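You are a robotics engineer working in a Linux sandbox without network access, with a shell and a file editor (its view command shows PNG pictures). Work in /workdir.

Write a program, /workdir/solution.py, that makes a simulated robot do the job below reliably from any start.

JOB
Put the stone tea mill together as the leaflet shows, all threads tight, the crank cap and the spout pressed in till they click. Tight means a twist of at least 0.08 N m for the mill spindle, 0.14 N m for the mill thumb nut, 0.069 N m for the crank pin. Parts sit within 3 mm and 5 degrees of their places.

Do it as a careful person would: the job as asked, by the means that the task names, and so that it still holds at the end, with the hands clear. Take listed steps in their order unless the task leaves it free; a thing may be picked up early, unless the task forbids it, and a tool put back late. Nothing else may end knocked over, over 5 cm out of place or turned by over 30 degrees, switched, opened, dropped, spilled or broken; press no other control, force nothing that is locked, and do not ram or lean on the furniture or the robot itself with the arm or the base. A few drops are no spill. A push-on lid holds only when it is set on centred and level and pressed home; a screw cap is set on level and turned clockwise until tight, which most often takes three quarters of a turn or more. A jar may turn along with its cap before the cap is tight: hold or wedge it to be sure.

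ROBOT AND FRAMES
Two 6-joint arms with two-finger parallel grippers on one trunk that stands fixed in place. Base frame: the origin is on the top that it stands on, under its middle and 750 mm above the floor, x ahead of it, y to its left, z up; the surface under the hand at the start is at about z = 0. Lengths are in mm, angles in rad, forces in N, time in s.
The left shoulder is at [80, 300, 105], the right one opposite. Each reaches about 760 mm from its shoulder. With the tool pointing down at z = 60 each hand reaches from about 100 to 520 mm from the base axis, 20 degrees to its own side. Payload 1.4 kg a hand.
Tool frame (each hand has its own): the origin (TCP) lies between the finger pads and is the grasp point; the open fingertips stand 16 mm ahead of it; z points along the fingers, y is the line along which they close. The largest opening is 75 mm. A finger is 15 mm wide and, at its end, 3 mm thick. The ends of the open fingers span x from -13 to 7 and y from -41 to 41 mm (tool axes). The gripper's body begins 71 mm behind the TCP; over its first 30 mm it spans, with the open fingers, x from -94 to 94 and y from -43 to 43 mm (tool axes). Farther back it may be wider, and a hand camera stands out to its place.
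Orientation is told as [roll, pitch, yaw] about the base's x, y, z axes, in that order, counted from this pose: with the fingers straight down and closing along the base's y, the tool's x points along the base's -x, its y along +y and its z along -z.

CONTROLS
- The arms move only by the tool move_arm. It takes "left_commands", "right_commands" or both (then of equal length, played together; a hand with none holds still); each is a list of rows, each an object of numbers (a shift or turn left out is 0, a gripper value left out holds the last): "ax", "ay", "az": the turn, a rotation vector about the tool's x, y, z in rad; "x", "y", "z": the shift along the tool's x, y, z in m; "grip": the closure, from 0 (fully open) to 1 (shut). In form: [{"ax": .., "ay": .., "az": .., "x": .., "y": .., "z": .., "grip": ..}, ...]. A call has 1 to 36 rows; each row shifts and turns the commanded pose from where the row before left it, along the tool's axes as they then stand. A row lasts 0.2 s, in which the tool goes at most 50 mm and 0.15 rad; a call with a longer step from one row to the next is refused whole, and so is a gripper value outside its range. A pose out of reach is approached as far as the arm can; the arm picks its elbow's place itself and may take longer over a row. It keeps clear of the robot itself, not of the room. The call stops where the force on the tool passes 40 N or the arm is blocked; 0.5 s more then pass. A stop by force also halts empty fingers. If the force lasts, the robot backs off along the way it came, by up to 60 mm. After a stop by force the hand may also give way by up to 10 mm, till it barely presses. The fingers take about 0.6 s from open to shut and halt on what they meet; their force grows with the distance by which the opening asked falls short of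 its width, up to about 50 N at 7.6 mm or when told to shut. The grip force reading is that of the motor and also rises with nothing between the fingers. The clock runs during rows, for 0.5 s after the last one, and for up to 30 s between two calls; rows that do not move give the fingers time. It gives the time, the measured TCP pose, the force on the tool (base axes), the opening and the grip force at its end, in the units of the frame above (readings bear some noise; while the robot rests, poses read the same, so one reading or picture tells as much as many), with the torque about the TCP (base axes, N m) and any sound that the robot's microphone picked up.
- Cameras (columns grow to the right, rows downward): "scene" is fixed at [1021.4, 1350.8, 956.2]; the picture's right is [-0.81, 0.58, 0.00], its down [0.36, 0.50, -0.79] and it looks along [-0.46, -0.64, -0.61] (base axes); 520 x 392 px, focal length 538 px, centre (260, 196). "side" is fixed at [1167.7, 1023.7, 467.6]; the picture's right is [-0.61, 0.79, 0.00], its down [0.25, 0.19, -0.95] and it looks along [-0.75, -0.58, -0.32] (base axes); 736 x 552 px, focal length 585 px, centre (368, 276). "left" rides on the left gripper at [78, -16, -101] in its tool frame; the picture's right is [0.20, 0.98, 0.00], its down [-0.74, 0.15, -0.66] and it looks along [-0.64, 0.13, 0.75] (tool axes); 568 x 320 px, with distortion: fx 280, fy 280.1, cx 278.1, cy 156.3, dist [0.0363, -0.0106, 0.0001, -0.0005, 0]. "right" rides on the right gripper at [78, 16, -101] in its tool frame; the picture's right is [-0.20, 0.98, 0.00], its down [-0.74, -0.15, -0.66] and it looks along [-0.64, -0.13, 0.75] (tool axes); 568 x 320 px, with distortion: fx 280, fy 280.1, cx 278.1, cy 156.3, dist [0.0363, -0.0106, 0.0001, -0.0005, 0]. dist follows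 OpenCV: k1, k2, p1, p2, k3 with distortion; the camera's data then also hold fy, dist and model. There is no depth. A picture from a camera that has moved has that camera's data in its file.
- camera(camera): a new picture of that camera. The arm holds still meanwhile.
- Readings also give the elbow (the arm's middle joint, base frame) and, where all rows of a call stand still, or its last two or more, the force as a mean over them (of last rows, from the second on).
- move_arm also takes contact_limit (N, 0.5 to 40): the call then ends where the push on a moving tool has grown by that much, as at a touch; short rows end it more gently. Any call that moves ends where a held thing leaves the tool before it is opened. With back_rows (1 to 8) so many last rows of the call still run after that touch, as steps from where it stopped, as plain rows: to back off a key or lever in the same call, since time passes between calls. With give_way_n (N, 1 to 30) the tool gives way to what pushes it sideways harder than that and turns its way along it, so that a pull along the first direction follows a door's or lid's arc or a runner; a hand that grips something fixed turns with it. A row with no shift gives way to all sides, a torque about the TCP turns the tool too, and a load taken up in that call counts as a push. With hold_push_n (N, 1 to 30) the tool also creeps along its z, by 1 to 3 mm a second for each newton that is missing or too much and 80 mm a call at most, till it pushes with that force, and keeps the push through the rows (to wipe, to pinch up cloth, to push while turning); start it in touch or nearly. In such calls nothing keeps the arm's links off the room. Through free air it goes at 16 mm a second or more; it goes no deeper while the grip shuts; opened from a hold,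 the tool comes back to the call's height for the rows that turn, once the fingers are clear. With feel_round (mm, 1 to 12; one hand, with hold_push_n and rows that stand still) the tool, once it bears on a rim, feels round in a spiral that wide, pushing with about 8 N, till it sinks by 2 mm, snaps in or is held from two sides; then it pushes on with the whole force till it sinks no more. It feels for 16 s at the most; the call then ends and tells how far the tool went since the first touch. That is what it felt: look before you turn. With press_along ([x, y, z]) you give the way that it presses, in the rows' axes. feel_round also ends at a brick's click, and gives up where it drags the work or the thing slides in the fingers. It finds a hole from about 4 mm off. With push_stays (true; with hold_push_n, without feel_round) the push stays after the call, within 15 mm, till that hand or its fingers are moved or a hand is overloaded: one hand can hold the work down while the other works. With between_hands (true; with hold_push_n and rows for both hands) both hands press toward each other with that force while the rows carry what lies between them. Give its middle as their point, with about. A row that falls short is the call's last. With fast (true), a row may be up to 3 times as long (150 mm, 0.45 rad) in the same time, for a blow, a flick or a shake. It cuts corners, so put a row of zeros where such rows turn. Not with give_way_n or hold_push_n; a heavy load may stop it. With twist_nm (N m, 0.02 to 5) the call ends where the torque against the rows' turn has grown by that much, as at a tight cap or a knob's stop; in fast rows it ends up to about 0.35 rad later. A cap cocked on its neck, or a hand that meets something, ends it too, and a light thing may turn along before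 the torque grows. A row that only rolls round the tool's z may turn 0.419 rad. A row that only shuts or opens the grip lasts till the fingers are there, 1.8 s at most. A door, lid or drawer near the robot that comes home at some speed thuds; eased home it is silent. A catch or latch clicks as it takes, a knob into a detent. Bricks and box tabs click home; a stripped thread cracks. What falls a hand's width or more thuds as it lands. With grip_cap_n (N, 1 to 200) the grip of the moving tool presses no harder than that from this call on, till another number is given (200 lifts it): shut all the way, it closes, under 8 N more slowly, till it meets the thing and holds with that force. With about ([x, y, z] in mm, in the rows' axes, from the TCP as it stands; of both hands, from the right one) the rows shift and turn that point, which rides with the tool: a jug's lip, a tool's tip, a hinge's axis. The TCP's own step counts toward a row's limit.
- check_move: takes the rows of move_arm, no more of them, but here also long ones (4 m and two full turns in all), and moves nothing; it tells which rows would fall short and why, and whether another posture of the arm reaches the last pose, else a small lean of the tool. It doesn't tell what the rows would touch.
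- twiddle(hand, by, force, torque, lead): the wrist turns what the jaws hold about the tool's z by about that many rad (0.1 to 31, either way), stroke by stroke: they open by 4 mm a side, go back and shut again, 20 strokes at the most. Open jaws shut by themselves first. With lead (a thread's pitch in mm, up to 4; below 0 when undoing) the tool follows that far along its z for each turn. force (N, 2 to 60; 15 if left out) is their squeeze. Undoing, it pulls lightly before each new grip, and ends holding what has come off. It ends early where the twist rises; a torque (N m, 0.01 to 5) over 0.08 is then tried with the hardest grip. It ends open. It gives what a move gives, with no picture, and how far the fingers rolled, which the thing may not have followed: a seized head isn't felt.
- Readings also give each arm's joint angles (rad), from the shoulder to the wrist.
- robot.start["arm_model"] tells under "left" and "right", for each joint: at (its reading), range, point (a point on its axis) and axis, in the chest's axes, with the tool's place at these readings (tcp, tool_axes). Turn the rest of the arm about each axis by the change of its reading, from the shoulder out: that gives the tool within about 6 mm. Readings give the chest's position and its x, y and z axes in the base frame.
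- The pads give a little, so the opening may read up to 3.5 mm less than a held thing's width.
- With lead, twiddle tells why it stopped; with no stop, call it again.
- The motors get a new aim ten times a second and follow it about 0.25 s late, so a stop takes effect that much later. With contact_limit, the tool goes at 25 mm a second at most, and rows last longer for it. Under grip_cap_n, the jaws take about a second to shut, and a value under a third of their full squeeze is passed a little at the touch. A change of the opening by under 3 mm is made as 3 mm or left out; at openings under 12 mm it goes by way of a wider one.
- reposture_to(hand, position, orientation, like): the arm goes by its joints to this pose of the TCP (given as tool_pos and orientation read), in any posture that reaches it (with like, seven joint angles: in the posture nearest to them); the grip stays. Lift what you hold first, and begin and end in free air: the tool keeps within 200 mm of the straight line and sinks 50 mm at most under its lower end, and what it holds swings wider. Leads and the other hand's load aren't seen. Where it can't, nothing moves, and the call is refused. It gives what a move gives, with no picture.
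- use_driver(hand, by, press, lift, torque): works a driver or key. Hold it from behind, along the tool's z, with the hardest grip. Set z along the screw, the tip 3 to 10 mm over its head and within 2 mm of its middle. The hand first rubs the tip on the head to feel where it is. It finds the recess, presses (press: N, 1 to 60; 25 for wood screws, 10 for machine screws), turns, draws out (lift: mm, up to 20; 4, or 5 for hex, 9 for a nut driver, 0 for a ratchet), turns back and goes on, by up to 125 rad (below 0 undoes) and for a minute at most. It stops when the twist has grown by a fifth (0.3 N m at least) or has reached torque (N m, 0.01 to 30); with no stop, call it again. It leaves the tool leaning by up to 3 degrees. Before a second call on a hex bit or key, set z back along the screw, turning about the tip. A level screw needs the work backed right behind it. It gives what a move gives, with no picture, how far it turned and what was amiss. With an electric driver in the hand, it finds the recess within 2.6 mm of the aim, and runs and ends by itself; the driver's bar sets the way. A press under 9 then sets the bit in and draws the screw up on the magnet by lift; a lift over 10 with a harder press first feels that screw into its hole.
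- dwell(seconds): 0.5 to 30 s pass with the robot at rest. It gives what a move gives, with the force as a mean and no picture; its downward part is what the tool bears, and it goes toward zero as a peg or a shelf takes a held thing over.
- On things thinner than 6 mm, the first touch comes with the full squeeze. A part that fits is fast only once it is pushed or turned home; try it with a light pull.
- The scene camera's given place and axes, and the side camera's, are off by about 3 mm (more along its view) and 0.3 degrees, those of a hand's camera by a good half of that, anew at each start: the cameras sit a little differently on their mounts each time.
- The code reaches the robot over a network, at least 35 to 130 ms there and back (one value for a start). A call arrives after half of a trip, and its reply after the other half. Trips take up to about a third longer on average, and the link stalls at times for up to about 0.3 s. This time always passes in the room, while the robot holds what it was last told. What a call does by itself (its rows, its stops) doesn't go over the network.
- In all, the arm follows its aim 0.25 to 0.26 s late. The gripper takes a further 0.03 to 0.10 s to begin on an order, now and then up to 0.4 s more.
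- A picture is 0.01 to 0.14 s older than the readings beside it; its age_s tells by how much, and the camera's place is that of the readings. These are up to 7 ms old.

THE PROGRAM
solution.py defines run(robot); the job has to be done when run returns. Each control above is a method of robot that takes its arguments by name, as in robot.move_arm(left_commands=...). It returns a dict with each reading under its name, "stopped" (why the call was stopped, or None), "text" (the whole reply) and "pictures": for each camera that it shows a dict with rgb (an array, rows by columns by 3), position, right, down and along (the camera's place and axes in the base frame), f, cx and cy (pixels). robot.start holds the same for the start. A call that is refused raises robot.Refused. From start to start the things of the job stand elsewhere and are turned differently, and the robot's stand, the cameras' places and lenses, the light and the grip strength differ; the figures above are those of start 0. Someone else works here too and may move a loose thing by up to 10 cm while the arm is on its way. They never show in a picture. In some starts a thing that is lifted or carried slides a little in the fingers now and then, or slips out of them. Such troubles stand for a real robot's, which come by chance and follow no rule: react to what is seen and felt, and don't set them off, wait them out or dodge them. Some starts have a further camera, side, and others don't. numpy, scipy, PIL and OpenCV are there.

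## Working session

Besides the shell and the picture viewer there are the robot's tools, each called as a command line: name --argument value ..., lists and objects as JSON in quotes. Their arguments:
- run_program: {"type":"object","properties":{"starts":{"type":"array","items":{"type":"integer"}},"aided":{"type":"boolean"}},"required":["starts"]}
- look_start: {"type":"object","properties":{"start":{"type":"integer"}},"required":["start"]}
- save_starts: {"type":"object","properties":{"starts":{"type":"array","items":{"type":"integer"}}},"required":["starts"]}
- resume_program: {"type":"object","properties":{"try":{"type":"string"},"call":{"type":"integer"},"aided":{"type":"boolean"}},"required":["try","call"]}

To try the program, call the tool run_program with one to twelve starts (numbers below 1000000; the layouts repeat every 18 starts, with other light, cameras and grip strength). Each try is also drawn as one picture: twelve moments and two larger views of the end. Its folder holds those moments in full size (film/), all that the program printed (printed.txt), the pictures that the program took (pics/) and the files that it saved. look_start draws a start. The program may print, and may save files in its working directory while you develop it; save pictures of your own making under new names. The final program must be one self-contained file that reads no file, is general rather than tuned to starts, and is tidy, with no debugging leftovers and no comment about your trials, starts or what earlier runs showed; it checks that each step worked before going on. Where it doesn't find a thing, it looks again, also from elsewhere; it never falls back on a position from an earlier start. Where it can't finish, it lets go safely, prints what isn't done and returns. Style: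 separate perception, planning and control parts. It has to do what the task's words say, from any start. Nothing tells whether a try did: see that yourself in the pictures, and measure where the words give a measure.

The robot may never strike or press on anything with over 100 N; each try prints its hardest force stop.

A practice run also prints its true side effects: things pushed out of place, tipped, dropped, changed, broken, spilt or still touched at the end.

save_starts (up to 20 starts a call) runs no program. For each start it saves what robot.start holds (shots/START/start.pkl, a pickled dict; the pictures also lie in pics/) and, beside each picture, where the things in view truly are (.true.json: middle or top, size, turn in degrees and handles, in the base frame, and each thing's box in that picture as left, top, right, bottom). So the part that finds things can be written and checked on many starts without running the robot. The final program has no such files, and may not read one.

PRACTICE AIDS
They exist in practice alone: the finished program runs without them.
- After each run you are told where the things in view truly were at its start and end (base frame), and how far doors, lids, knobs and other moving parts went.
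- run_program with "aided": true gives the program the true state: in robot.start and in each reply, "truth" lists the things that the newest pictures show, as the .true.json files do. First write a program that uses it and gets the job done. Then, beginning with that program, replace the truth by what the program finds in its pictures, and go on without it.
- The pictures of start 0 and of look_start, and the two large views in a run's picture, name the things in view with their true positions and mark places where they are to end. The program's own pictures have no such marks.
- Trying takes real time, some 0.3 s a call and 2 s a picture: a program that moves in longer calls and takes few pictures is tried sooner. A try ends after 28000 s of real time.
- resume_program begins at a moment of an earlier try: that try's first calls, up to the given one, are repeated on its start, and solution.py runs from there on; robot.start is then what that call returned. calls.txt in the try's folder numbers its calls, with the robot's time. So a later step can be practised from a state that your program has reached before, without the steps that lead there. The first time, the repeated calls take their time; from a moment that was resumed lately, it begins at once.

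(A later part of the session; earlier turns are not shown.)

run_program --starts '[60,61,62,63,64,65,66,67,68,69,70,71]'

```text
start 60: the program ran to its end; ended at 2131 s after 929 calls; force stops 0; side effects: none; picture: runs/018_start60/film.png
truly, at the start (base frame, mm): mill base middle [304.0, 593.0, 55.0], turned 92.0 degrees; brass sleeve middle [286.0, 411.0, 30.0], turned 84.0 degrees; runner stone middle [461.0, 833.0, 23.0], turned -69.0 degrees; crank grip middle [354.0, 404.0, 32.0], turned 84.0 degrees; copper hopper middle [91.0, 676.0, 25.0], turned 54.0 degrees; hopper lid middle [169.0, 817.0, 17.0], turned 93.0 degrees; powder bowl middle [430.0, 214.0, 17.0], turned 99.0 degrees; powder sieve middle [318.0, 237.0, 9.0], turned 88.0 degrees; mill spindle middle [279.0, 344.0, 40.0], turned 84.0 degrees; mill thumb nut middle [414.0, 330.0, 18.0], turned 84.0 degrees; crank pin middle [347.0, 337.0, 43.0], turned 84.0 degrees; crank cap middle [421.0, 397.0, 18.0], turned 84.0 degrees; bamboo spout middle [448.0, 583.0, 9.0], turned 126.0 degrees; paper cup middle [388.0, -192.0, 73.0], turned 100.0 degrees; peg board middle [350.0, 370.0, 10.0], turned 84.0 degrees; paper cup middle [397.0, 47.0, 73.0], turned 102.0 degrees
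truly, at the end (base frame, mm): mill base middle [304.0, 593.0, 55.0], turned 92.0 degrees; brass sleeve middle [305.0, 553.0, 120.0], turned 108.0 degrees; runner stone middle [306.0, 530.0, 123.0], turned 91.0 degrees; crank grip middle [353.0, 405.0, 32.0], turned 84.0 degrees; copper hopper middle [91.0, 676.0, 25.0], turned 54.0 degrees; hopper lid middle [169.0, 817.0, 17.0], turned 93.0 degrees; powder bowl middle [430.0, 214.0, 17.0], turned 99.0 degrees; powder sieve middle [318.0, 237.0, 9.0], turned 88.0 degrees; mill spindle middle [306.0, 553.0, 130.0], turned 107.0 degrees; mill thumb nut middle [389.0, 390.0, 18.0], turned 89.0 degrees; crank pin middle [346.0, 337.0, 43.0], turned 84.0 degrees; crank cap middle [421.0, 397.0, 18.0], turned 84.0 degrees; bamboo spout middle [448.0, 583.0, 9.0], turned 126.0 degrees; peg board middle [349.0, 371.0, 10.0], turned 84.0 degrees; paper cup middle [388.0, -192.0, 73.0], turned 100.0 degrees; paper cup middle [397.0, 47.0, 73.0], turned 102.0 degrees
TROUBLE mill thumb nut | the mill thumb nut isn't where it was | call 237 in bring.pick.reach_for.look
TROUBLE mill thumb nut | no arm can bring the mill thumb nut to its place | call 303 in bring.transfer
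TROUBLE mill thumb nut | no arm can bring the mill thumb nut to its place | call 358 in bring.transfer
TROUBLE mill thumb nut | no arm can bring the mill thumb nut to its place | call 407 in bring.transfer
TROUBLE mill thumb nut | no arm can bring the mill thumb nut to its place | call 467 in bring.transfer
TROUBLE mill thumb nut | no arm can bring the mill thumb nut to its place | call 532 in bring.transfer
TROUBLE mill thumb nut | no arm can bring the mill thumb nut to its place | call 588 in bring.transfer
TROUBLE mill thumb nut | no arm can bring the mill thumb nut to its place | call 655 in bring.transfer
TROUBLE mill thumb nut | no arm can bring the mill thumb nut to its place | call 721 in bring.transfer
TROUBLE mill thumb nut | no arm can bring the mill thumb nut to its place | call 786 in bring.transfer
TROUBLE mill thumb nut | no arm can bring the mill thumb nut to its place | call 855 in bring.transfer
TROUBLE mill thumb nut | no arm can bring the mill thumb nut to its place | call 926 in bring.transfer
Stopped at the mill thumb nut: no arm can bring the mill thumb nut to its place.
Not fitted: mill thumb nut, crank pin, crank grip, crank cap, copper hopper, hopper lid, powder bowl, powder sieve, bamboo spout.

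start 61: the program ran to its end; ended at 1173 s after 711 calls; force stops 0; side effects: none; picture: runs/018_start61/film.png
truly, at the start (base frame, mm): mill base middle [299.0, -403.0, 55.0], turned -93.0 degrees; brass sleeve middle [330.0, -189.0, 30.0], turned -90.0 degrees; runner stone middle [246.0, -647.0, 23.0], turned 88.0 degrees; crank grip middle [262.0, -189.0, 32.0], turned -90.0 degrees; copper hopper middle [503.0, -525.0, 25.0], turned -76.0 degrees; hopper lid middle [445.0, -619.0, 17.0], turned -124.0 degrees; powder bowl middle [199.0, -43.0, 17.0], turned -92.0 degrees; powder sieve middle [281.0, -29.0, 9.0], turned -95.0 degrees; mill spindle middle [330.0, -121.0, 40.0], turned -90.0 degrees; mill thumb nut middle [194.0, -121.0, 18.0], turned -90.0 degrees; crank pin middle [262.0, -121.0, 43.0], turned -90.0 degrees; crank cap middle [194.0, -189.0, 18.0], turned -90.0 degrees; bamboo spout middle [152.0, -475.0, 9.0], turned -64.0 degrees; paper cup middle [212.0, 392.0, 73.0], turned -80.0 degrees; peg board middle [262.0, -155.0, 10.0], turned -90.0 degrees; paper cup middle [203.0, 153.0, 73.0], turned -78.0 degrees
truly, at the end (base frame, mm): mill base middle [298.0, -403.0, 55.0], turned -93.0 degrees; brass sleeve middle [300.0, -363.0, 120.0], turned -138.0 degrees; runner stone middle [302.0, -341.0, 123.0], turned -94.0 degrees; crank grip middle [307.0, -284.0, 160.0], turned -92.0 degrees; copper hopper middle [301.0, -365.0, 157.0], turned -49.0 degrees; hopper lid middle [301.0, -364.0, 192.0], turned -97.0 degrees; powder bowl middle [295.0, -487.0, 29.0], turned 83.0 degrees; powder sieve middle [295.0, -487.0, 48.0], turned 96.0 degrees; mill spindle middle [301.0, -363.0, 130.0], turned -138.0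 degrees; mill thumb nut middle [301.0, -363.0, 156.0], turned -153.0 degrees; crank pin middle [307.0, -284.0, 159.0], turned -133.0 degrees; crank cap middle [307.0, -284.0, 191.0], turned -93.0 degrees; bamboo spout middle [296.0, -445.0, 73.0], turned -93.0 degrees; paper cup middle [212.0, 392.0, 73.0], turned -80.0 degrees; paper cup middle [203.0, 153.0, 73.0], turned -78.0 degrees; peg board middle [261.0, -156.0, 10.0], turned -90.0 degrees
The mill is put together.

start 62: the program ran to its end; ended at 1265 s after 819 calls; force stops 0; side effects: none; picture: runs/018_start62/film.png
truly, at the start (base frame, mm): mill base middle [296.0, -142.0, 55.0], turned -92.0 degrees; brass sleeve middle [317.0, 33.0, 30.0], turned -98.0 degrees; runner stone middle [197.0, -396.0, 23.0], turned 100.0 degrees; crank grip middle [250.0, 43.0, 32.0], turned -98.0 degrees; copper hopper middle [475.0, -289.0, 25.0], turned -106.0 degrees; hopper lid middle [420.0, -382.0, 17.0], turned -96.0 degrees; powder bowl middle [194.0, 248.0, 17.0], turned -67.0 degrees; powder sieve middle [282.0, 205.0, 9.0], turned -90.0 degrees; mill spindle middle [327.0, 101.0, 40.0], turned -98.0 degrees; mill thumb nut middle [192.0, 120.0, 18.0], turned -98.0 degrees; crank pin middle [260.0, 110.0, 43.0], turned -98.0 degrees; crank cap middle [183.0, 53.0, 18.0], turned -98.0 degrees; bamboo spout middle [157.0, -222.0, 9.0], turned -67.0 degrees; paper cup middle [203.0, 403.0, 73.0], turned -78.0 degrees; peg board middle [255.0, 77.0, 10.0], turned -98.0 degrees; leaflet middle [703.0, -127.0, 133.0], turned -88.0 degrees
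truly, at the end (base frame, mm): mill base middle [295.0, -143.0, 55.0], turned -92.0 degrees; brass sleeve middle [297.0, -103.0, 120.0], turned -107.0 degrees; runner stone middle [298.0, -80.0, 123.0], turned -93.0 degrees; crank grip middle [301.0, -22.0, 160.0], turned -68.0 degrees; copper hopper middle [297.0, -102.0, 157.0], turned -63.0 degrees; hopper lid middle [296.0, -102.0, 192.0], turned -38.0 degrees; powder bowl middle [293.0, -226.0, 29.0], turned -86.0 degrees; powder sieve middle [293.0, -226.0, 48.0], turned -93.0 degrees; mill spindle middle [297.0, -103.0, 130.0], turned -110.0 degrees; mill thumb nut middle [297.0, -103.0, 156.0], turned -123.0 degrees; crank pin middle [301.0, -22.0, 159.0], turned -122.0 degrees; crank cap middle [301.0, -22.0, 191.0], turned -115.0 degrees; bamboo spout middle [294.0, -184.0, 73.0], turned -92.0 degrees; paper cup middle [203.0, 403.0, 73.0], turned -78.0 degrees; paper cup middle [212.0, 642.0, 73.0], turned -80.0 degrees
The mill is put together.

start 63: the program ran to its end; ended at 1030 s after 626 calls; force stops 0; side effects: none; picture: runs/018_start63/film.png
truly, at the start (base frame, mm): mill base middle [308.0, 574.0, 55.0], turned 91.0 degrees; brass sleeve middle [270.0, 389.0, 30.0], turned 90.0 degrees; runner stone middle [432.0, 839.0, 23.0], turned -115.0 degrees; crank grip middle [338.0, 389.0, 32.0], turned 90.0 degrees; copper hopper middle [137.0, 708.0, 25.0], turned 58.0 degrees; hopper lid middle [157.0, 875.0, 17.0], turned 113.0 degrees; powder bowl middle [404.0, 215.0, 17.0], turned 117.0 degrees; powder sieve middle [318.0, 245.0, 9.0], turned 90.0 degrees; mill spindle middle [270.0, 321.0, 40.0], turned 90.0 degrees; mill thumb nut middle [406.0, 321.0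, 18.0], turned 90.0 degrees; crank pin middle [338.0, 321.0, 43.0], turned 90.0 degrees; crank cap middle [406.0, 389.0, 18.0], turned 90.0 degrees; bamboo spout middle [445.0, 550.0, 9.0], turned 116.0 degrees; paper cup middle [388.0, -192.0, 73.0], turned 100.0 degrees; peg board middle [338.0, 355.0, 10.0], turned 90.0 degrees; paper cup middle [397.0, 47.0, 73.0], turned 102.0 degrees
truly, at the end (base frame, mm): mill base middle [308.0, 574.0, 55.0], turned 91.0 degrees; brass sleeve middle [308.0, 533.0, 120.0], turned 91.0 degrees; runner stone middle [308.0, 511.0, 123.0], turned 90.0 degrees; crank grip middle [309.0, 454.0, 160.0], turned 46.0 degrees; copper hopper middle [309.0, 534.0, 157.0], turned 29.0 degrees; hopper lid middle [310.0, 534.0, 192.0], turned 84.0 degrees; powder bowl middle [404.0, 215.0, 17.0], turned 117.0 degrees; powder sieve middle [318.0, 245.0, 9.0], turned 90.0 degrees; mill spindle middle [308.0, 534.0, 130.0], turned 107.0 degrees; mill thumb nut middle [308.0, 534.0, 156.0], turned 136.0 degrees; crank pin middle [309.0, 454.0, 159.0], turned 119.0 degrees; crank cap middle [309.0, 454.0, 191.0], turned 121.0 degrees; bamboo spout middle [445.0, 550.0, 9.0], turned 116.0 degrees; peg board middle [337.0, 355.0, 10.0], turned 90.0 degrees; paper cup middle [388.0, -192.0, 73.0], turned 100.0 degrees; paper cup middle [397.0, 47.0, 73.0], turned 102.0 degrees
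TROUBLE powder bowl | no arm can turn the mill | call 612 in swing.shove.shove
TROUBLE powder bowl | no arm can turn the mill | call 613 in swing.shove.shove
TROUBLE powder bowl | no arm can turn the mill | call 614 in swing.shove.shove
TROUBLE powder bowl | no arm can turn the mill | call 615 in swing.shove.shove
TROUBLE powder bowl | no arm can turn the mill | call 616 in swing.shove.shove
TROUBLE powder bowl | no arm can turn the mill | call 617 in swing.shove.shove
TROUBLE powder bowl | no arm can turn the mill | call 618 in swing.shove.shove
TROUBLE powder bowl | no arm can turn the mill | call 619 in swing.shove.shove
TROUBLE powder bowl | no arm can turn the mill | call 620 in swing.shove.shove
TROUBLE powder bowl | no arm can turn the mill | call 621 in swing.shove.shove
TROUBLE powder bowl | no arm can turn the mill | call 622 in swing.shove.shove
TROUBLE powder bowl | no arm can turn the mill | call 623 in swing.shove.shove
Stopped at the powder bowl: no arm can turn the mill.
Not fitted: powder bowl, powder sieve, bamboo spout.

start 64: the program ran to its end; ended at 1207 s after 732 calls; force stops 0; side effects: none; picture: runs/018_start64/film.png
truly, at the start (base frame, mm): mill base middle [313.0, -133.0, 55.0], turned -89.0 degrees; brass sleeve middle [315.0, 62.0, 30.0], turned -87.0 degrees; runner stone middle [205.0, -365.0, 23.0], turned 90.0 degrees; crank grip middle [247.0, 58.0, 32.0], turned -87.0 degrees; copper hopper middle [454.0, -244.0, 25.0], turned -111.0 degrees; hopper lid middle [488.0, -338.0, 17.0], turned -106.0 degrees; powder bowl middle [199.0, 227.0, 17.0], turned -106.0 degrees; powder sieve middle [282.0, 241.0, 9.0], turned -86.0 degrees; mill spindle middle [311.0, 129.0, 40.0], turned -87.0 degrees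; mill thumb nut middle [175.0, 121.0, 18.0], turned -87.0 degrees; crank pin middle [243.0, 125.0, 43.0], turned -87.0 degrees; crank cap middle [180.0, 53.0, 18.0], turned -87.0 degrees; bamboo spout middle [158.0, -219.0, 9.0], turned -64.0 degrees; paper cup middle [203.0, 403.0, 73.0], turned -78.0 degrees; leaflet middle [666.0, -254.0, 133.0], turned -89.0 degrees; peg board middle [245.0, 91.0, 10.0], turned -87.0 degrees
truly, at the end (base frame, mm): mill base middle [313.0, -133.0, 55.0], turned -89.0 degrees; runner stone middle [313.0, -70.0, 123.0], turned -90.0 degrees; crank grip middle [312.0, -13.0, 160.0], turned -82.0 degrees; copper hopper middle [313.0, -92.0, 157.0], turned -80.0 degrees; hopper lid middle [312.0, -92.0, 192.0], turned -62.0 degrees; powder bowl middle [314.0, -217.0, 29.0], turned -107.0 degrees; powder sieve middle [314.0, -217.0, 48.0], turned -94.0 degrees; mill spindle middle [313.0, -93.0, 130.0], turned -106.0 degrees; mill thumb nut middle [313.0, -93.0, 156.0], turned -120.0 degrees; crank pin middle [313.0, -13.0, 159.0], turned -100.0 degrees; crank cap middle [313.0, -13.0, 191.0], turned -113.0 degrees; bamboo spout middle [313.0, -175.0, 73.0], turned -90.0 degrees; paper cup middle [203.0, 403.0, 73.0], turned -78.0 degrees; paper cup middle [212.0, 642.0, 73.0], turned -80.0 degrees; leaflet middle [666.0, -254.0, 133.0], turned -89.0 degrees
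TROUBLE hopper lid | the hopper lid isn't where it was | call 604 in bring.pick.reach_for.look
The mill is put together.

start 65: the program ran to its end; ended at 1112 s after 691 calls; force stops 0; side effects: none; picture: runs/018_start65/film.png
truly, at the start (base frame, mm): mill base middle [304.0, -397.0, 55.0], turned -89.0 degrees; brass sleeve middle [320.0, -187.0, 30.0], turned -88.0 degrees; runner stone middle [212.0, -672.0, 23.0], turned 63.0 degrees; crank grip middle [252.0, -189.0, 32.0], turned -88.0 degrees; copper hopper middle [451.0, -537.0, 25.0], turned -97.0 degrees; hopper lid middle [433.0, -705.0, 17.0], turned -78.0 degrees; powder bowl middle [157.0, -25.0, 17.0], turned -66.0 degrees; powder sieve middle [256.0, -1.0, 9.0], turned -94.0 degrees; mill spindle middle [317.0, -119.0, 40.0], turned -88.0 degrees; mill thumb nut middle [182.0, -124.0, 18.0], turned -88.0 degrees; crank pin middle [250.0, -121.0, 43.0], turned -88.0 degrees; crank cap middle [184.0, -192.0, 18.0], turned -88.0 degrees; bamboo spout middle [184.0, -435.0, 9.0], turned -88.0 degrees; paper cup middle [212.0, 392.0, 73.0], turned -80.0 degrees; peg board middle [251.0, -155.0, 10.0], turned -88.0 degrees; paper cup middle [203.0, 153.0, 73.0], turned -78.0 degrees
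truly, at the end (base frame, mm): mill base middle [304.0, -396.0, 55.0], turned -89.0 degrees; brass sleeve middle [302.0, -356.0, 120.0], turned -119.0 degrees; runner stone middle [303.0, -334.0, 123.0], turned -91.0 degrees; crank grip middle [304.0, -276.0, 160.0], turned -76.0 degrees; copper hopper middle [303.0, -356.0, 157.0], turned -80.0 degrees; hopper lid middle [303.0, -356.0, 192.0], turned -46.0 degrees; powder bowl middle [307.0, -480.0, 29.0], turned 97.0 degrees; powder sieve middle [307.0, -480.0, 48.0], turned 86.0 degrees; mill spindle middle [303.0, -356.0, 130.0], turned -133.0 degrees; mill thumb nut middle [303.0, -356.0, 156.0], turned -131.0 degrees; crank pin middle [304.0, -276.0, 159.0], turned -134.0 degrees; crank cap middle [304.0, -276.0, 191.0], turned -91.0 degrees; bamboo spout middle [305.0, -438.0, 73.0], turned -89.0 degrees; paper cup middle [212.0, 392.0, 73.0], turned -80.0 degrees; paper cup middle [203.0, 153.0, 73.0], turned -78.0 degrees; peg board middle [249.0, -156.0, 10.0], turned -88.0 degrees
The mill is put together.

start 66: the program ran to its end; ended at 1294 s after 790 calls; force stops 0; side effects: none; picture: runs/018_start66/film.png
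truly, at the start (base frame, mm): mill base middle [316.0, -195.0, 55.0], turned -89.0 degrees; brass sleeve middle [312.0, -4.0, 30.0], turned -85.0 degrees; runner stone middle [190.0, -455.0, 23.0], turned 104.0 degrees; crank grip middle [244.0, -9.0, 32.0], turned -85.0 degrees; copper hopper middle [477.0, -362.0, 25.0], turned -96.0 degrees; hopper lid middle [456.0, -455.0, 17.0], turned -118.0 degrees; powder bowl middle [202.0, 197.0, 17.0], turned -107.0 degrees; powder sieve middle [282.0, 155.0, 9.0], turned -90.0 degrees; mill spindle middle [307.0, 64.0, 40.0], turned -85.0 degrees; mill thumb nut middle [171.0, 53.0, 18.0], turned -85.0 degrees; crank pin middle [239.0, 58.0, 43.0], turned -85.0 degrees; crank cap middle [177.0, -15.0, 18.0], turned -85.0 degrees; bamboo spout middle [168.0, -165.0, 9.0], turned -121.0 degrees; paper cup middle [203.0, 353.0, 73.0], turned -78.0 degrees; leaflet middle [693.0, -190.0, 133.0], turned -90.0 degrees; peg board middle [242.0, 24.0, 10.0], turned -85.0 degrees
truly, at the end (base frame, mm): mill base middle [315.0, -195.0, 55.0], turned -89.0 degrees; brass sleeve middle [315.0, -155.0, 120.0], turned -104.0 degrees; runner stone middle [315.0, -132.0, 123.0], turned -90.0 degrees; crank grip middle [314.0, -75.0, 160.0], turned -56.0 degrees; copper hopper middle [315.0, -155.0, 157.0], turned -49.0 degrees; hopper lid middle [315.0, -155.0, 192.0], turned -72.0 degrees; powder bowl middle [318.0, -279.0, 29.0], turned -106.0 degrees; powder sieve middle [318.0, -279.0, 48.0], turned -89.0 degrees; mill spindle middle [315.0, -155.0, 130.0], turned -120.0 degrees; mill thumb nut middle [315.0, -155.0, 156.0], turned -119.0 degrees; crank pin middle [314.0, -75.0, 159.0], turned -102.0 degrees; crank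 cap middle [314.0, -75.0, 191.0], turned -101.0 degrees; bamboo spout middle [316.0, -236.0, 73.0], turned -88.0 degrees; paper cup middle [203.0, 353.0, 73.0], turned -78.0 degrees; paper cup middle [212.0, 592.0, 73.0], turned -80.0 degrees
The mill is put together.

start 67: the program ran to its end; ended at 1448 s after 841 calls; force stops 0; side effects: none; picture: runs/018_start67/film.png
truly, at the start (base frame, mm): mill base middle [256.0, -143.0, 55.0], turned -89.0 degrees; brass sleeve middle [266.0, 38.0, 30.0], turned -87.0 degrees; runner stone middle [182.0, -379.0, 23.0], turned 102.0 degrees; crank grip middle [198.0, 35.0, 32.0], turned -87.0 degrees; copper hopper middle [363.0, -328.0, 25.0], turned -111.0 degrees; hopper lid middle [375.0, -459.0, 17.0], turned -120.0 degrees; powder bowl middle [20.0, 139.0, 17.0], turned -61.0 degrees; powder sieve middle [188.0, 217.0, 9.0], turned -81.0 degrees; mill spindle middle [262.0, 106.0, 40.0], turned -87.0 degrees; mill thumb nut middle [126.0, 99.0, 18.0], turned -87.0 degrees; crank pin middle [194.0, 103.0, 43.0], turned -87.0 degrees; crank cap middle [130.0, 31.0, 18.0], turned -87.0 degrees; bamboo spout middle [101.0, -177.0, 9.0], turned -80.0 degrees; leaflet middle [622.0, -192.0, 133.0], turned -90.0 degrees; paper cup middle [153.0, 403.0, 73.0], turned -78.0 degrees; peg board middle [196.0, 69.0, 10.0], turned -87.0 degrees
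truly, at the end (base frame, mm): mill base middle [256.0, -143.0, 55.0], turned -89.0 degrees; brass sleeve middle [255.0, -103.0, 120.0], turned -88.0 degrees; runner stone middle [255.0, -80.0, 123.0], turned -90.0 degrees; crank grip middle [255.0, -23.0, 160.0], turned -97.0 degrees; copper hopper middle [255.0, -102.0, 157.0], turned -64.0 degrees; hopper lid middle [254.0, -101.0, 192.0], turned -44.0 degrees; powder bowl middle [259.0, -228.0, 29.0], turned -107.0 degrees; powder sieve middle [259.0, -228.0, 48.0], turned -95.0 degrees; mill spindle middle [255.0, -103.0, 130.0], turned -104.0 degrees; mill thumb nut middle [255.0, -103.0, 156.0], turned -119.0 degrees; crank pin middle [255.0, -23.0, 159.0], turned -104.0 degrees; crank cap middle [255.0, -23.0, 191.0], turned -91.0 degrees; bamboo spout middle [257.0, -184.0, 73.0], turned -88.0 degrees; paper cup middle [153.0, 403.0, 73.0], turned -78.0 degrees; paper cup middle [162.0, 642.0, 73.0], turned -80.0 degrees; leaflet middle [622.0, -192.0, 133.0], turned -90.0 degrees
TROUBLE crank cap | the crank cap doesn't click | call 600 in press
TROUBLE crank cap | the crank cap doesn't click | call 619 in press
TROUBLE crank cap | the crank cap doesn't click | call 639 in press
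The mill is put together.

start 68: the program ran to its end; ended at 1270 s after 827 calls; force stops 0; side effects: none; picture: runs/018_start68/film.png
truly, at the start (base frame, mm): mill base middle [292.0, 508.0, 55.0], turned 86.0 degrees; brass sleeve middle [282.0, 299.0, 30.0], turned 86.0 degrees; runner stone middle [388.0, 747.0, 23.0], turned -107.0 degrees; crank grip middle [350.0, 295.0, 32.0], turned 86.0 degrees; copper hopper middle [215.0, 690.0, 25.0], turned 90.0 degrees; hopper lid middle [204.0, 770.0, 17.0], turned 95.0 degrees; powder bowl middle [516.0, 180.0, 17.0], turned 112.0 degrees; powder sieve middle [362.0, 140.0, 9.0], turned 104.0 degrees; mill spindle middle [278.0, 231.0, 40.0], turned 86.0 degrees; mill thumb nut middle [413.0, 223.0, 18.0], turned 86.0 degrees; crank pin middle [345.0, 227.0, 43.0], turned 86.0 degrees; crank cap middle [418.0, 290.0, 18.0], turned 86.0 degrees; bamboo spout middle [470.0, 516.0, 9.0], turned 117.0 degrees; paper cup middle [388.0, -292.0, 73.0], turned 100.0 degrees; peg board middle [348.0, 261.0, 10.0], turned 86.0 degrees; paper cup middle [397.0, -53.0, 73.0], turned 102.0 degrees
truly, at the end (base frame, mm): mill base middle [218.0, 491.0, 55.0], turned 122.0 degrees; brass sleeve middle [239.0, 457.0, 120.0], turned 150.0 degrees; runner stone middle [250.0, 437.0, 123.0], turned 119.0 degrees; crank grip middle [278.0, 387.0, 160.0], turned 140.0 degrees; copper hopper middle [239.0, 458.0, 157.0], turned 106.0 degrees; hopper lid middle [240.0, 458.0, 192.0], turned 80.0 degrees; powder bowl middle [173.0, 563.0, 29.0], turned -81.0 degrees; powder sieve middle [173.0, 563.0, 48.0], turned 106.0 degrees; mill spindle middle [239.0, 456.0, 130.0], turned 151.0 degrees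; mill thumb nut middle [239.0, 456.0, 156.0], turned -178.0 degrees; crank pin middle [278.0, 387.0, 159.0], turned 143.0 degrees; crank cap middle [278.0, 387.0, 191.0], turned 155.0 degrees; bamboo spout middle [196.0, 526.0, 73.0], turned 122.0 degrees; paper cup middle [388.0, -292.0, 73.0], turned 100.0 degrees; peg board middle [344.0, 260.0, 10.0], turned 86.0 degrees; paper cup middle [397.0, -53.0, 73.0], turned 102.0 degrees
TROUBLE powder sieve | the left arm stopped in row 11 (left hand): the held thing left the tool; the commanded pose is now the measur | call 744 in bring.set_on.travel
The mill is put together.

start 69: the program ran to its end; ended at 1266 s after 809 calls; force stops 0; side effects: none; picture: runs/018_start69/film.png
truly, at the start (base frame, mm): mill base middle [308.0, -125.0, 55.0], turned -94.0 degrees; brass sleeve middle [330.0, 61.0, 30.0], turned -90.0 degrees; runner stone middle [199.0, -406.0, 23.0], turned 96.0 degrees; crank grip middle [262.0, 61.0, 32.0], turned -90.0 degrees; copper hopper middle [425.0, -307.0, 25.0], turned -89.0 degrees; hopper lid middle [444.0, -403.0, 17.0], turned -67.0 degrees; powder bowl middle [92.0, 136.0, 17.0], turned -99.0 degrees; powder sieve middle [157.0, 225.0, 9.0], turned -114.0 degrees; mill spindle middle [330.0, 129.0, 40.0], turned -90.0 degrees; mill thumb nut middle [194.0, 129.0, 18.0], turned -90.0 degrees; crank pin middle [262.0, 129.0, 43.0], turned -90.0 degrees; crank cap middle [194.0, 61.0, 18.0], turned -90.0 degrees; bamboo spout middle [160.0, -207.0, 9.0], turned -62.0 degrees; paper cup middle [203.0, 403.0, 73.0], turned -78.0 degrees; peg board middle [262.0, 95.0, 10.0], turned -90.0 degrees; leaflet middle [619.0, -142.0, 133.0], turned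 -89.0 degrees
truly, at the end (base frame, mm): mill base middle [308.0, -125.0, 55.0], turned -94.0 degrees; brass sleeve middle [311.0, -85.0, 120.0], turned -94.0 degrees; runner stone middle [313.0, -62.0, 123.0], turned -95.0 degrees; crank grip middle [318.0, -5.0, 160.0], turned -42.0 degrees; copper hopper middle [311.0, -85.0, 157.0], turned -49.0 degrees; hopper lid middle [310.0, -84.0, 192.0], turned -10.0 degrees; powder bowl middle [302.0, -208.0, 29.0], turned -136.0 degrees; powder sieve middle [302.0, -208.0, 48.0], turned -147.0 degrees; mill spindle middle [311.0, -85.0, 130.0], turned -110.0 degrees; mill thumb nut middle [311.0, -85.0, 156.0], turned -125.0 degrees; crank pin middle [318.0, -5.0, 159.0], turned -108.0 degrees; crank cap middle [318.0, -5.0, 191.0], turned -104.0 degrees; bamboo spout middle [305.0, -166.0, 73.0], turned -95.0 degrees; paper cup middle [203.0, 403.0, 73.0], turned -78.0 degrees; leaflet middle [619.0, -142.0, 133.0], turned -89.0 degrees
TROUBLE powder sieve | the right arm has no clear way | call 720 in bring.pick.reach_for.travel
TROUBLE powder sieve | the right arm has no clear way | call 728 in bring.pick.reach_for.travel
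TROUBLE bamboo spout | the right arm has no clear way | call 759 in bring.pick.reach_for.travel
The mill is put together.

start 70: the program ran to its end; ended at 1212 s after 755 calls; force stops 0; side effects: none; picture: runs/018_start70/film.png
truly, at the start (base frame, mm): mill base middle [302.0, -102.0, 55.0], turned -88.0 degrees; brass sleeve middle [311.0, 91.0, 30.0], turned -92.0 degrees; runner stone middle [212.0, -350.0, 23.0], turned 115.0 degrees; crank grip middle [243.0, 94.0, 32.0], turned -92.0 degrees; copper hopper middle [459.0, -272.0, 25.0], turned -109.0 degrees; hopper lid middle [440.0, -404.0, 17.0], turned -99.0 degrees; powder bowl middle [179.0, 241.0, 17.0], turned -92.0 degrees; powder sieve middle [274.0, 302.0, 9.0], turned -72.0 degrees; mill spindle middle [313.0, 159.0, 40.0], turned -92.0 degrees; mill thumb nut middle [177.0, 164.0, 18.0], turned -92.0 degrees; crank pin middle [245.0, 162.0, 43.0], turned -92.0 degrees; crank cap middle [175.0, 96.0, 18.0], turned -92.0 degrees; bamboo spout middle [136.0, -53.0, 9.0], turned -112.0 degrees; peg board middle [244.0, 128.0, 10.0], turned -92.0 degrees; paper cup middle [203.0, 453.0, 73.0], turned -78.0 degrees; leaflet middle [697.0, -141.0, 133.0], turned -92.0 degrees
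truly, at the end (base frame, mm): mill base middle [302.0, -102.0, 55.0], turned -88.0 degrees; brass sleeve middle [301.0, -62.0, 120.0], turned -88.0 degrees; runner stone middle [301.0, -39.0, 123.0], turned -90.0 degrees; crank grip middle [301.0, 18.0, 160.0], turned -95.0 degrees; copper hopper middle [301.0, -62.0, 157.0], turned -62.0 degrees; hopper lid middle [301.0, -61.0, 192.0], turned -36.0 degrees; powder bowl middle [306.0, -186.0, 29.0], turned -105.0 degrees; powder sieve middle [306.0, -186.0, 48.0], turned -87.0 degrees; mill spindle middle [301.0, -62.0, 130.0], turned -107.0 degrees; mill thumb nut middle [301.0, -62.0, 156.0], turned -119.0 degrees; crank pin middle [300.0, 18.0, 159.0], turned -114.0 degrees; crank cap middle [300.0, 18.0, 191.0], turned -112.0 degrees; bamboo spout middle [304.0, -144.0, 73.0], turned -88.0 degrees; paper cup middle [203.0, 453.0, 73.0], turned -78.0 degrees; paper cup middle [212.0, 692.0, 73.0], turned -80.0 degrees; peg board middle [244.0, 126.0, 10.0], turned -92.0 degrees
TROUBLE bamboo spout | the right arm stopped in row 11 (right hand): the held thing left the tool; the commanded pose is now the meas | call 695 in bring.set_on.travel
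The mill is put together.

start 71: the program ran to its end; ended at 1231 s after 751 calls; force stops 0; side effects: none; picture: runs/018_start71/film.png
truly, at the start (base frame, mm): mill base middle [298.0, -104.0, 55.0], turned -90.0 degrees; brass sleeve middle [317.0, 68.0, 30.0], turned -90.0 degrees; runner stone middle [192.0, -333.0, 23.0], turned 86.0 degrees; crank grip middle [249.0, 68.0, 32.0], turned -90.0 degrees; copper hopper middle [459.0, -250.0, 25.0], turned -66.0 degrees; hopper lid middle [428.0, -359.0, 17.0], turned -109.0 degrees; powder bowl middle [167.0, 231.0, 17.0], turned -82.0 degrees; powder sieve middle [280.0, 230.0, 9.0], turned -75.0 degrees; mill spindle middle [317.0, 136.0, 40.0], turned -90.0 degrees; mill thumb nut middle [181.0, 136.0, 18.0], turned -90.0 degrees; crank pin middle [249.0, 136.0, 43.0], turned -90.0 degrees; crank cap middle [181.0, 68.0, 18.0], turned -90.0 degrees; bamboo spout middle [103.0, -50.0, 9.0], turned -54.0 degrees; paper cup middle [203.0, 453.0, 73.0], turned -78.0 degrees; peg board middle [249.0, 102.0, 10.0], turned -90.0 degrees; leaflet middle [696.0, -140.0, 133.0], turned -90.0 degrees
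truly, at the end (base frame, mm): mill base middle [298.0, -104.0, 55.0], turned -90.0 degrees; brass sleeve middle [298.0, -64.0, 120.0], turned -48.0 degrees; runner stone middle [298.0, -42.0, 123.0], turned -91.0 degrees; crank grip middle [299.0, 16.0, 160.0], turned -44.0 degrees; copper hopper middle [297.0, -64.0, 157.0], turned -21.0 degrees; hopper lid middle [297.0, -63.0, 192.0], turned -49.0 degrees; powder bowl middle [300.0, -188.0, 29.0], turned -142.0 degrees; powder sieve middle [300.0, -187.0, 48.0], turned -74.0 degrees; mill spindle middle [298.0, -64.0, 130.0], turned -105.0 degrees; mill thumb nut middle [298.0, -64.0, 156.0], turned -120.0 degrees; crank pin middle [299.0, 16.0, 159.0], turned -102.0 degrees; crank cap middle [299.0, 16.0, 191.0], turned -104.0 degrees; bamboo spout middle [299.0, -146.0, 73.0], turned -89.0 degrees; paper cup middle [203.0, 453.0, 73.0], turned -78.0 degrees; paper cup middle [212.0, 692.0, 73.0], turned -80.0 degrees; peg board middle [250.0, 99.0, 10.0], turned -90.0 degrees
The mill is put together.
```

```bash
cd /workdir && ls runs/018_start60/*.state runs/018_start63/*.state; sed -n '/===== 3/,$p' runs/018_start60/log.txt | head -90 | cut -c1-260
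```

```text
runs/018_start60/s0.state
runs/018_start60/s1.state
runs/018_start60/s2.state
runs/018_start60/t237.state
runs/018_start60/t303.state
runs/018_start60/t358.state
runs/018_start60/t407.state
runs/018_start60/t467.state
runs/018_start60/t532.state
runs/018_start60/t588.state
runs/018_start60/t655.state
runs/018_start60/t721.state
runs/018_start60/t786.state
runs/018_start60/t855.state
runs/018_start60/t926.state
runs/018_start63/s0.state
runs/018_start63/s1.state
runs/018_start63/s2.state
runs/018_start63/s3.state
runs/018_start63/s4.state
runs/018_start63/s5.state
runs/018_start63/s6.state
runs/018_start63/s7.state
runs/018_start63/s8.state
runs/018_start63/t612.state
runs/018_start63/t613.state
runs/018_start63/t614.state
runs/018_start63/t615.state
runs/018_start63/t616.state
runs/018_start63/t617.state
runs/018_start63/t618.state
runs/018_start63/t619.state
runs/018_start63/t620.state
runs/018_start63/t621.state
runs/018_start63/t622.state
runs/018_start63/t623.state
===== 3 mill thumb nut
        plan transfer left cost 1.0 stop False cpu0.1
 236  414.9 l reach_for.travel     n23 p(380,328,96) lag(2.6,0.8,5.1) F(1,1,0) Tz-0.01 g51.1/0  
 237        look reach_for.look   cam(-0.5,0.5,-0.1) base=0.76 board=0.99 pin=0.70 grip=0.89 cap=0.89 bowl=0.98 spout=0.77 
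 237        need nut=0.29 guesses 1 moved (0.0,0.0,0.0) 0.0deg
        DOUBT mill thumb nut
        DOUBT peg board
TROUBLE mill thumb nut | the mill thumb nut isn't where it was | call 237 in bring.pick.reach_for.look
SAVED t237 call 237 t 414.9
 238  416.5 l recover.pause        n3  p(380,329,95) lag(2.8,0.8,5.0) F(1,-1,1) Tz-0.01 g51.1/0  
 240  421.7 l look_out.travel      n15 p(376,258,298) lag(4.4,1.9,-0.0) F(-0,0,-1) Tz0.01 g74.9/0  
 241        scan base!0.93(305,557) board!1.08(349,375) nut- hopper!0.92(91,680) lid!0.79(168,822) bowl!1.04(429,218) sieve!0.89(317,241) spout!0.86(448,587) cup!1.04(388,-191) leaflet!0.91(-108,717) cup!1.06(396,51) cpu2.0
 243  428.5 l look_out.travel      n13 p(358,443,336) lag(1.0,0.3,-0.7) F(-1,-2,-3) Tz0.01 g74.9/0  
 244        scan base!0.93(305,557) board!1.08(348,375) nut- hopper!0.92(91,680) lid!0.79(168,822) bowl!1.04(429,218) sieve!0.89(317,241) spout!0.86(448,587) cup!1.04(388,-191) leaflet!0.91(-108,717) cup!1.06(396,51) cpu0.5
 246  433.3 l look_out.travel      n9  p(278,541,376) lag(0.4,0.1,0.6) F(1,-1,-1) Tz0.03 g74.9/0  
 247        scan base!0.93(305,557) board!1.08(348,375) nut- hopper!0.92(91,680) lid!0.79(168,822) bowl!1.04(429,218) sieve!0.89(317,241) spout!0.86(448,587) cup!1.04(388,-191) leaflet!0.91(-108,717) cup!1.06(395,51) cpu0.7
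 249  440.6 l look_out.travel      n17 p(325,118,403) lag(4.6,1.0,1.4) F(0,1,1) Tz-0.01 g74.9/0  
 250        scan base!0.93(305,557) board!1.08(348,375) nut- hopper!0.92(91,680) lid!0.79(168,822) bowl!1.04(429,218) sieve!0.89(317,241) spout!0.86(448,587) cup!1.04(388,-191) leaflet!0.91(-108,717) cup!1.06(395,51) cpu0.3
 252  445.6 l park.travel          n19 p(335,397,331) lag(1.8,-0.9,0.8) F(-1,0,-1) Tz-0.01 g74.9/0  
 253        scan base!0.93(305,556) board!1.08(349,374) nut?0.49(677,-577) hopper!0.92(91,679) lid!0.79(168,821) bowl!1.04(429,217) sieve!0.89(317,241) spout!0.86(448,586) cup!1.04(386,-186) leaflet!0.91(-107,716) cup!1.06(395,51) cpu0.4
 255  452.3 r look_out.travel      n21 p(382,-361,336) lag(-1.6,0.9,-0.9) F(0,1,-0) Tz0.01 g74.9/0  
 256        scan base!0.93(304,556) board!1.08(347,374) nut?0.49(675,-577) hopper!0.92(90,680) lid!0.79(168,821) bowl!1.04(428,217) sieve!0.89(316,240) spout!0.86(447,586) cup!1.04(385,-186) leaflet!0.91(-108,716) cup!1.06(394,50) cpu0.4
 258  457.0 r look_out.travel      n9  p(331,-475,374) lag(-1.3,1.5,-2.2) F(-0,1,-2) Tz-0.02 g74.9/0  
 259        scan base!0.93(304,556) board!1.08(347,374) nut?0.49(675,-577) hopper!0.92(90,679) lid!0.79(168,821) bowl!1.04(428,217) sieve!0.89(316,240) spout!0.86(447,586) cup!1.04(385,-186) leaflet!0.91(-108,716) cup!1.06(394,50) cpu0.3
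 261  461.7 r look_out.travel      n7  p(322,-462,432) lag(-0.3,-2.9,-3.6) F(1,0,-1) Tz-0.01 g74.9/0  
 262        scan base!0.93(304,556) board!1.08(347,374) nut?0.56(665,-577) hopper!0.92(90,679) lid!0.79(168,821) bowl!1.04(428,217) sieve!0.89(316,240) spout!0.86(447,586) cup!1.04(385,-186) leaflet!0.91(-108,716) cup!1.06(394,50) cpu0.4
 264  467.0 r look_out.travel      n9  p(245,-571,336) lag(-0.9,1.2,-0.9) F(-0,0,0) Tz0.01 g74.9/0  
 265        scan base!0.93(304,556) board!1.08(347,374) nut?0.56(665,-577) hopper!0.92(90,679) lid!0.79(168,821) bowl!1.04(428,217) sieve!0.89(316,240) spout!0.86(447,586) cup!1.04(385,-186) leaflet!0.91(-108,716) cup!1.06(394,50) cpu0.3
 267  473.4 r look_out.travel      n17 p(354,-189,327) lag(-0.6,1.5,-0.1) F(2,-1,2) Tz-0.02 g74.9/0  
 268        scan base!0.93(304,556) board!1.08(347,374) nut?0.56(665,-577) hopper!0.92(90,680) lid!0.79(168,821) bowl!1.04(428,217) sieve!0.89(316,240) spout!0.86(447,586) cup!1.04(385,-186) leaflet!0.91(-108,716) cup!1.06(394,50) cpu0.4
 270  479.8 r look_out.travel      n15 p(30,4,392) lag(2.3,1.4,1.9) F(0,0,-0) Tz0.02 g74.9/0  
 271        scan base!0.93(304,556) board!1.08(348,373) nut?0.56(660,-581) hopper?0.92(90,679) lid!0.79(168,820) bowl!1.04(428,216) sieve!0.89(316,240) spout!0.86(447,585) cup!1.04(385,-188) leaflet!0.91(-108,716) cup!1.06(394,50) cpu1.4
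 273  487.4 r park.travel          n19 p(332,-397,329) lag(-0.6,1.7,-1.0) F(2,-0,2) Tz0.02 g74.9/0  
 275  491.5 l look_out.travel      n16 p(92,570,297) lag(1.2,-1.6,1.8) F(1,1,1) Tz-0.02 g74.9/0  
 276        scan base!0.93(304,556) board!1.08(347,373) nut?0.56(660,-581) hopper!0.97(90,679) lid!0.79(168,820) bowl!1.04(428,216) sieve!0.89(316,240) spout!0.86(447,585) cup!1.04(385,-188) leaflet!0.91(-108,715) cup!1.06(394,50) cpu0.9
 278  501.6 l look_out.travel      n30 p(95,-41,476) lag(8.6,-1.3,1.4) F(-0,1,-1) Tz0.00 g74.9/0  
 279        scan base!0.93(304,556) board!1.08(347,373) nut?0.56(660,-581) hopper!0.97(90,679) lid!0.79(168,820) bowl!1.04(428,216) sieve!0.89(316,240) spout!0.86(447,585) cup!1.04(385,-188) leaflet!0.91(-108,715) cup!1.06(394,50) cpu0.4
 281  509.1 l park.travel          n21 p(334,398,333) lag(1.5,-0.9,2.7) F(1,1,3) Tz-0.02 g74.9/0  
 283  513.8 r look_out.travel      n19 p(36,-628,336) lag(1.0,0.7,-0.8) F(0,0,0) Tz0.00 g74.9/0  
 284        scan base!0.93(304,556) board!1.08(347,373) nut?0.56(660,-581) hopper!0.97(90,679) lid!0.79(168,820) bowl!1.04(428,216) sieve!0.89(316,240) spout!0.86(447,585) cup!1.04(385,-188) leaflet!0.91(-108,715) cup!1.06(394,50) cpu0.4
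 286  523.7 r look_out.travel      n32 p(382,-363,336) lag(-1.6,-2.0,-1.1) F(0,-0,1) Tz0.04 g74.9/0  
 287        scan base!0.93(304,556) board!1.08(348,373) nut?0.56(660,-582) hopper!0.97(90,679) lid!0.79(168,820) bowl!1.04(428,216) sieve!0.89(316,240) spout!0.86(447,585) cup!1.04(385,-188) leaflet!0.91(-108,715) cup!1.06(394,50) cpu0.4
 289  530.9 r park.travel          n21 p(332,-398,328) lag(-1.2,0.5,-1.9) F(0,-1,0) Tz0.00 g74.9/0  
 291  534.9 l look_out.travel      n16 p(19,569,297) lag(-0.5,-1.6,1.8) F(-0,-2,-1) Tz0.04 g74.9/0  
 292        scan base!0.93(304,556) board!1.08(348,373) nut?0.56(660,-582) hopper!0.97(90,679) lid!0.79(168,820) bowl!1.04(428,216) sieve!0.89(316,240) spout!0.86(447,585) cup!1.04(385,-188) leaflet!0.91(-108,715) cup!1.06(394,50) cpu0.5
 294  543.5 l look_out.travel      n25 p(375,274,326) lag(1.9,2.0,-0.2) F(0,1,1) Tz-0.03 g74.9/0  
 295        scan base!0.93(304,556) board!1.08(348,373) nut?0.56(660,-582) hopper!0.97(90,679) lid!0.79(168,820) bowl!1.04(428,216) sieve!0.89(316,240) spout!0.86(447,585) cup!1.04(385,-188) leaflet!0.91(-108,715) cup!1.06(394,50) cpu0.4
 297  549.8 l look_out.travel      n15 p(192,-7,311) lag(6.3,-0.6,3.2) F(0,0,-0) Tz-0.03 g74.9/0  
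 298        scan base!0.93(305,555) board!1.08(348,373) nut?0.56(660,-584) hopper!0.97(90,679) lid!0.79(168,820) bowl!1.04(428,216) sieve!0.89(316,240) spout!0.86(447,585) cup!1.04(385,-190) leaflet!0.91(-108,715) cup!1.06(394,50) cpu0.5
 300  557.2 l park.travel          n19 p(333,399,333) lag(0.7,-0.2,2.9) F(-0,-1,-2) Tz-0.01 g74.9/0  
 302  563.3 r look_out.travel      n25 p(185,-604,306) lag(-1.3,1.5,-1.3) F(-1,2,-2) Tz0.02 g74.9/0  
 303        scan base!0.93(305,555) board!1.08(348,373) nut?0.56(660,-584) hopper!0.97(90,679) lid!0.79(168,820) bowl!1.04(428,216) sieve!0.89(316,240) spout!0.86(447,585) cup!1.04(385,-190) leaflet!0.91(-108,715) cup!1.06(394,50) cpu0.4
TROUBLE mill thumb nut | no arm can bring the mill thumb nut to its place | call 303 in bring.transfer
SAVED t303 call 303 t 563.3
 304  567.5 r recover.pause        n3  p(184,-605,306) lag(-1.9,1.3,-1.5) F(0,0,-1) Tz0.00 g74.9/0  
 306  573.4 r look_out.travel      n15 p(374,-259,444) lag(1.9,-1.3,-1.5) F(0,0,2) Tz-0.06 g74.9/0  
 307        scan base!0.93(305,555) board!1.08(348,373) nut?0.56(660,-584) hopper!0.97(90,678) lid!0.79(168,820) bowl!1.04(428,216) sieve!0.89(316,240) spout!0.86(447,585) cup!1.04(385,-190) leaflet!0.91(-108,715) cup!1.06(394,50) cpu0.4
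 309  579.9 r look_out.travel      n15 p(255,-615,463) lag(-1.7,-1.0,-1.4) F(0,2,-3) Tz-0.04 g74.9/0  
 310        scan base!0.93(305,555) board!1.08(348,373) nut?0.56(660,-584) hopper!0.97(90,678) lid!0.79(168,820) bowl!1.04(428,216) sieve!0.89(316,240) spout!0.86(447,585) cup!1.04(385,-190) leaflet!0.91(-108,715) cup!1.06(394,50) cpu0.3
 312  587.7 r look_out.travel      n21 p(269,-59,404) lag(4.4,-2.9,2.1) F(0,1,3) Tz-0.06 g74.9/0  
 313        scan base!0.93(305,555) board!1.08(348,373) nut?0.56(659,-585) hopper!0.97(90,678) lid!0.79(168,820) bowl!1.04(428,216) sieve!0.89(316,240) spout!0.86(447,585) cup!1.04(385,-190) leaflet!0.91(-108,715) cup!1.06(394,50) cpu0.4
 315  594.0 r look_out.travel      n13 p(383,-362,337) lag(-0.8,-0.8,-0.0) F(-1,3,-2) Tz-0.04 g74.9/0  
 316        scan base!0.93(305,555) board!1.08(348,373) nut?0.56(659,-585) hopper!0.97(90,678) lid!0.79(168,820) bowl!1.04(428,216) sieve!0.89(316,239) spout!0.86(447,585) cup!1.04(385,-190) leaflet!0.91(-108,715) cup!1.06(394,50) cpu0.4
 318  599.8 r park.travel          n21 p(332,-401,328) lag(-0.9,-1.2,-2.2) F(-0,0,-1) Tz-0.05 g74.9/0  
 319        scan base!0.93(305,555) board!1.08(348,373) nut?0.56(659,-585) hopper!0.97(90,678) lid!0.79(168,820) bowl!1.04(428,216) sieve!0.89(316,239) spout!0.86(447,585) cup!1.04(385,-190) leaflet!0.91(-108,715) cup!1.06(394,50) cpu0.5
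 321  607.8 r look_out.travel      n21 p(182,26,491) lag(1.8,-2.8,0.4) F(-1,-0,-3) Tz0.00 g74.9/0  
 322        scan base!0.93(305,555) board!1.08(348,373) nut?0.56(659,-585) hopper!0.97(90,678) lid!0.79(168,820) bowl!1.04(428,216) sieve!0.89(316,239) spout!0.86(447,585) cup!1.04(385,-190) leaflet!0.91(-108,715) cup!1.06(394,50) cpu0.6
 324  615.9 r look_out.travel      n22 p(322,-500,307) lag(0.4,2.1,-1.0) F(2,-1,3) Tz-0.01 g74.9/0  
 325        scan base!0.93(305,555) board!1.08(348,373) nut?0.56(659,-585) hopper!0.97(90,678) lid!0.79(168,820) bowl!1.04(428,216) sieve!0.89(316,239) spout!0.86(447,585) cup!1.04(385,-190) leaflet!0.91(-108,715) cup!1.06(394,50) cpu0.4
 327  623.8 r park.travel          n22 p(332,-401,328) lag(-0.5,-1.5,-2.4) F(2,-0,2) Tz-0.02 g74.9/0  
 329  628.4 l look_out.travel      n19 p(28,46,287) lag(5.3,-2.7,3.9) F(1,0,2) Tz-0.01 g74.9/0  
 330        scan base!0.93(305,555) board!1.08(348,373) nut?0.56(659,-585) hopper!0.97(90,678) lid!0.79(168,820) bowl!1.04(428,216) sieve!0.89(316,239) spout!0.86(447,585) cup!1.04(385,-190) leaflet!0.91(-108,715) cup!1.06(394,50) cpu0.4
 332  637.4 l look_out.travel      n27 p(159,606,375) lag(-1.1,-2.6,-0.8) F(-1,-1,-2) Tz-0.02 g74.9/0  
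 333        scan base!0.93(305,555) board!1.08(348,373) nut?0.56(659,-585) hopper!0.97(90,678) lid!0.79(168,820) bowl!1.04(428,216) sieve!0.89(316,239) spout!0.86(447,585) cup!1.04(385,-190) leaflet!0.91(-108,715) cup!1.06(394,50) cpu0.6
 335  648.1 l look_out.travel      n35 p(368,402,378) lag(-0.6,2.1,2.5) F(0,0,1) Tz0.02 g74.9/0  
 336        scan base!0.93(305,555) board!1.08(348,373) nut?0.56(659,-585) hopper!0.97(90,678) lid!0.79(168,820) bowl!1.04(428,216) sieve!0.89(316,239) spout!0.86(447,585) cup!1.04(385,-190) leaflet!0.91(-108,715) cup!1.06(394,50) cpu0.6
 338  656.5 l park.travel          n23 p(333,399,332) lag(0.6,0.1,2.1) F(-0,0,1) Tz0.05 g74.9/0  
 340  660.5 r look_out.travel      n16 p(31,-613,327) lag(0.2,-0.1,-0.3) F(1,1,-0) Tz0.01 g74.9/0  
 341        scan base!0.93(305,555) board!1.08(348,373) nut?0.56(659,-585) hopper!0.97(90,678) lid!0.79(168,820) bowl!1.04(428,216) sieve!0.89(316,239) spout!0.86(447,585) cup!1.04(385,-190) leaflet!0.91(-108,715) cup!1.06(394,50) cpu0.4
 343  669.1 r look_out.travel      n25 p(354,-192,327) lag(-0.6,-1.9,-0.7) F(-0,0,-1) Tz-0.01 g74.9/0  
 344        scan base!0.93(304,555) board!1.08(348,373) nut?0.56(659,-585) hopper!0.97(90,678) lid!0.79(168,820) bowl!1.04(428,216) sieve!0.89(316,239) spout!0.86(447,585) cup!1.04(385,-190) leaflet!0.91(-108,715) cup!1.06(394,50) cpu0.4
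 346  675.2 r look_out.travel      n13 p(188,7,309) lag(0.7,1.4,1.4) F(1,1,2) Tz0.02 g74.9/0  
 347        scan base!0.93(305,555) board!1.08(348,373) nut?0.56(659,-585) hopper!0.97(90,678) lid!0.79(168,820) bowl!1.04(428,216) sieve!0.89(316,239) spout!0.86(447,585) cup!1.04(385,-190) leaflet!0.91(-108,715) cup!1.06(394,50) cpu0.3
 349  682.2 r park.travel          n19 p(335,-396,328) lag(2.2,3.3,-2.1) F(1,-0,2) Tz0.02 g74.9/0  
 351  687.0 l look_out.travel      n19 p(345,431,329) lag(-0.6,0.6,1.7) F(1,1,-0) Tz-0.03 g74.9/0  
 352        scan base!0.93(304,555) board!1.08(348,373) nut?0.56(659,-585) hopper!0.97(90,678) lid!0.79(168,820) bowl!1.04(428,216) sieve!0.89(316,239) spout!0.86(447,585) cup!1.04(385,-190) leaflet!0.91(-108,715) cup!1.06(394,50) cpu0.6
 354  693.7 l look_out.travel      n15 p(326,100,310) lag(2.9,1.2,2.1) F(-0,2,-2) Tz-0.03 g74.9/0  
 355        scan base!0.93(304,555) board!1.08(348,373) nut?0.56(659,-585) hopper!0.97(90,678) lid!0.79(168,820) bowl!1.04(428,216) sieve!0.89(316,239) spout!0.86(447,585) cup!1.04(385,-190) leaflet!0.91(-108,715) cup!1.06(394,50) cpu0.4
 357  700.2 l look_out.travel      n17 p(255,547,298) lag(1.1,-0.8,0.3) F(0,-0,0) Tz0.03 g74.9/0  
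 358        scan base!0.93(304,555) board!1.08(348,373) nut?0.56(659,-585) hopper!0.97(90,678) lid!0.79(168,820) bowl!1.04(428,216) sieve!0.89(316,239) spout!0.86(447,585) cup!1.04(385,-190) leaflet!0.91(-108,715) cup!1.06(394,50) cpu0.4
```

View /workdir/runs/018_start60/film.png

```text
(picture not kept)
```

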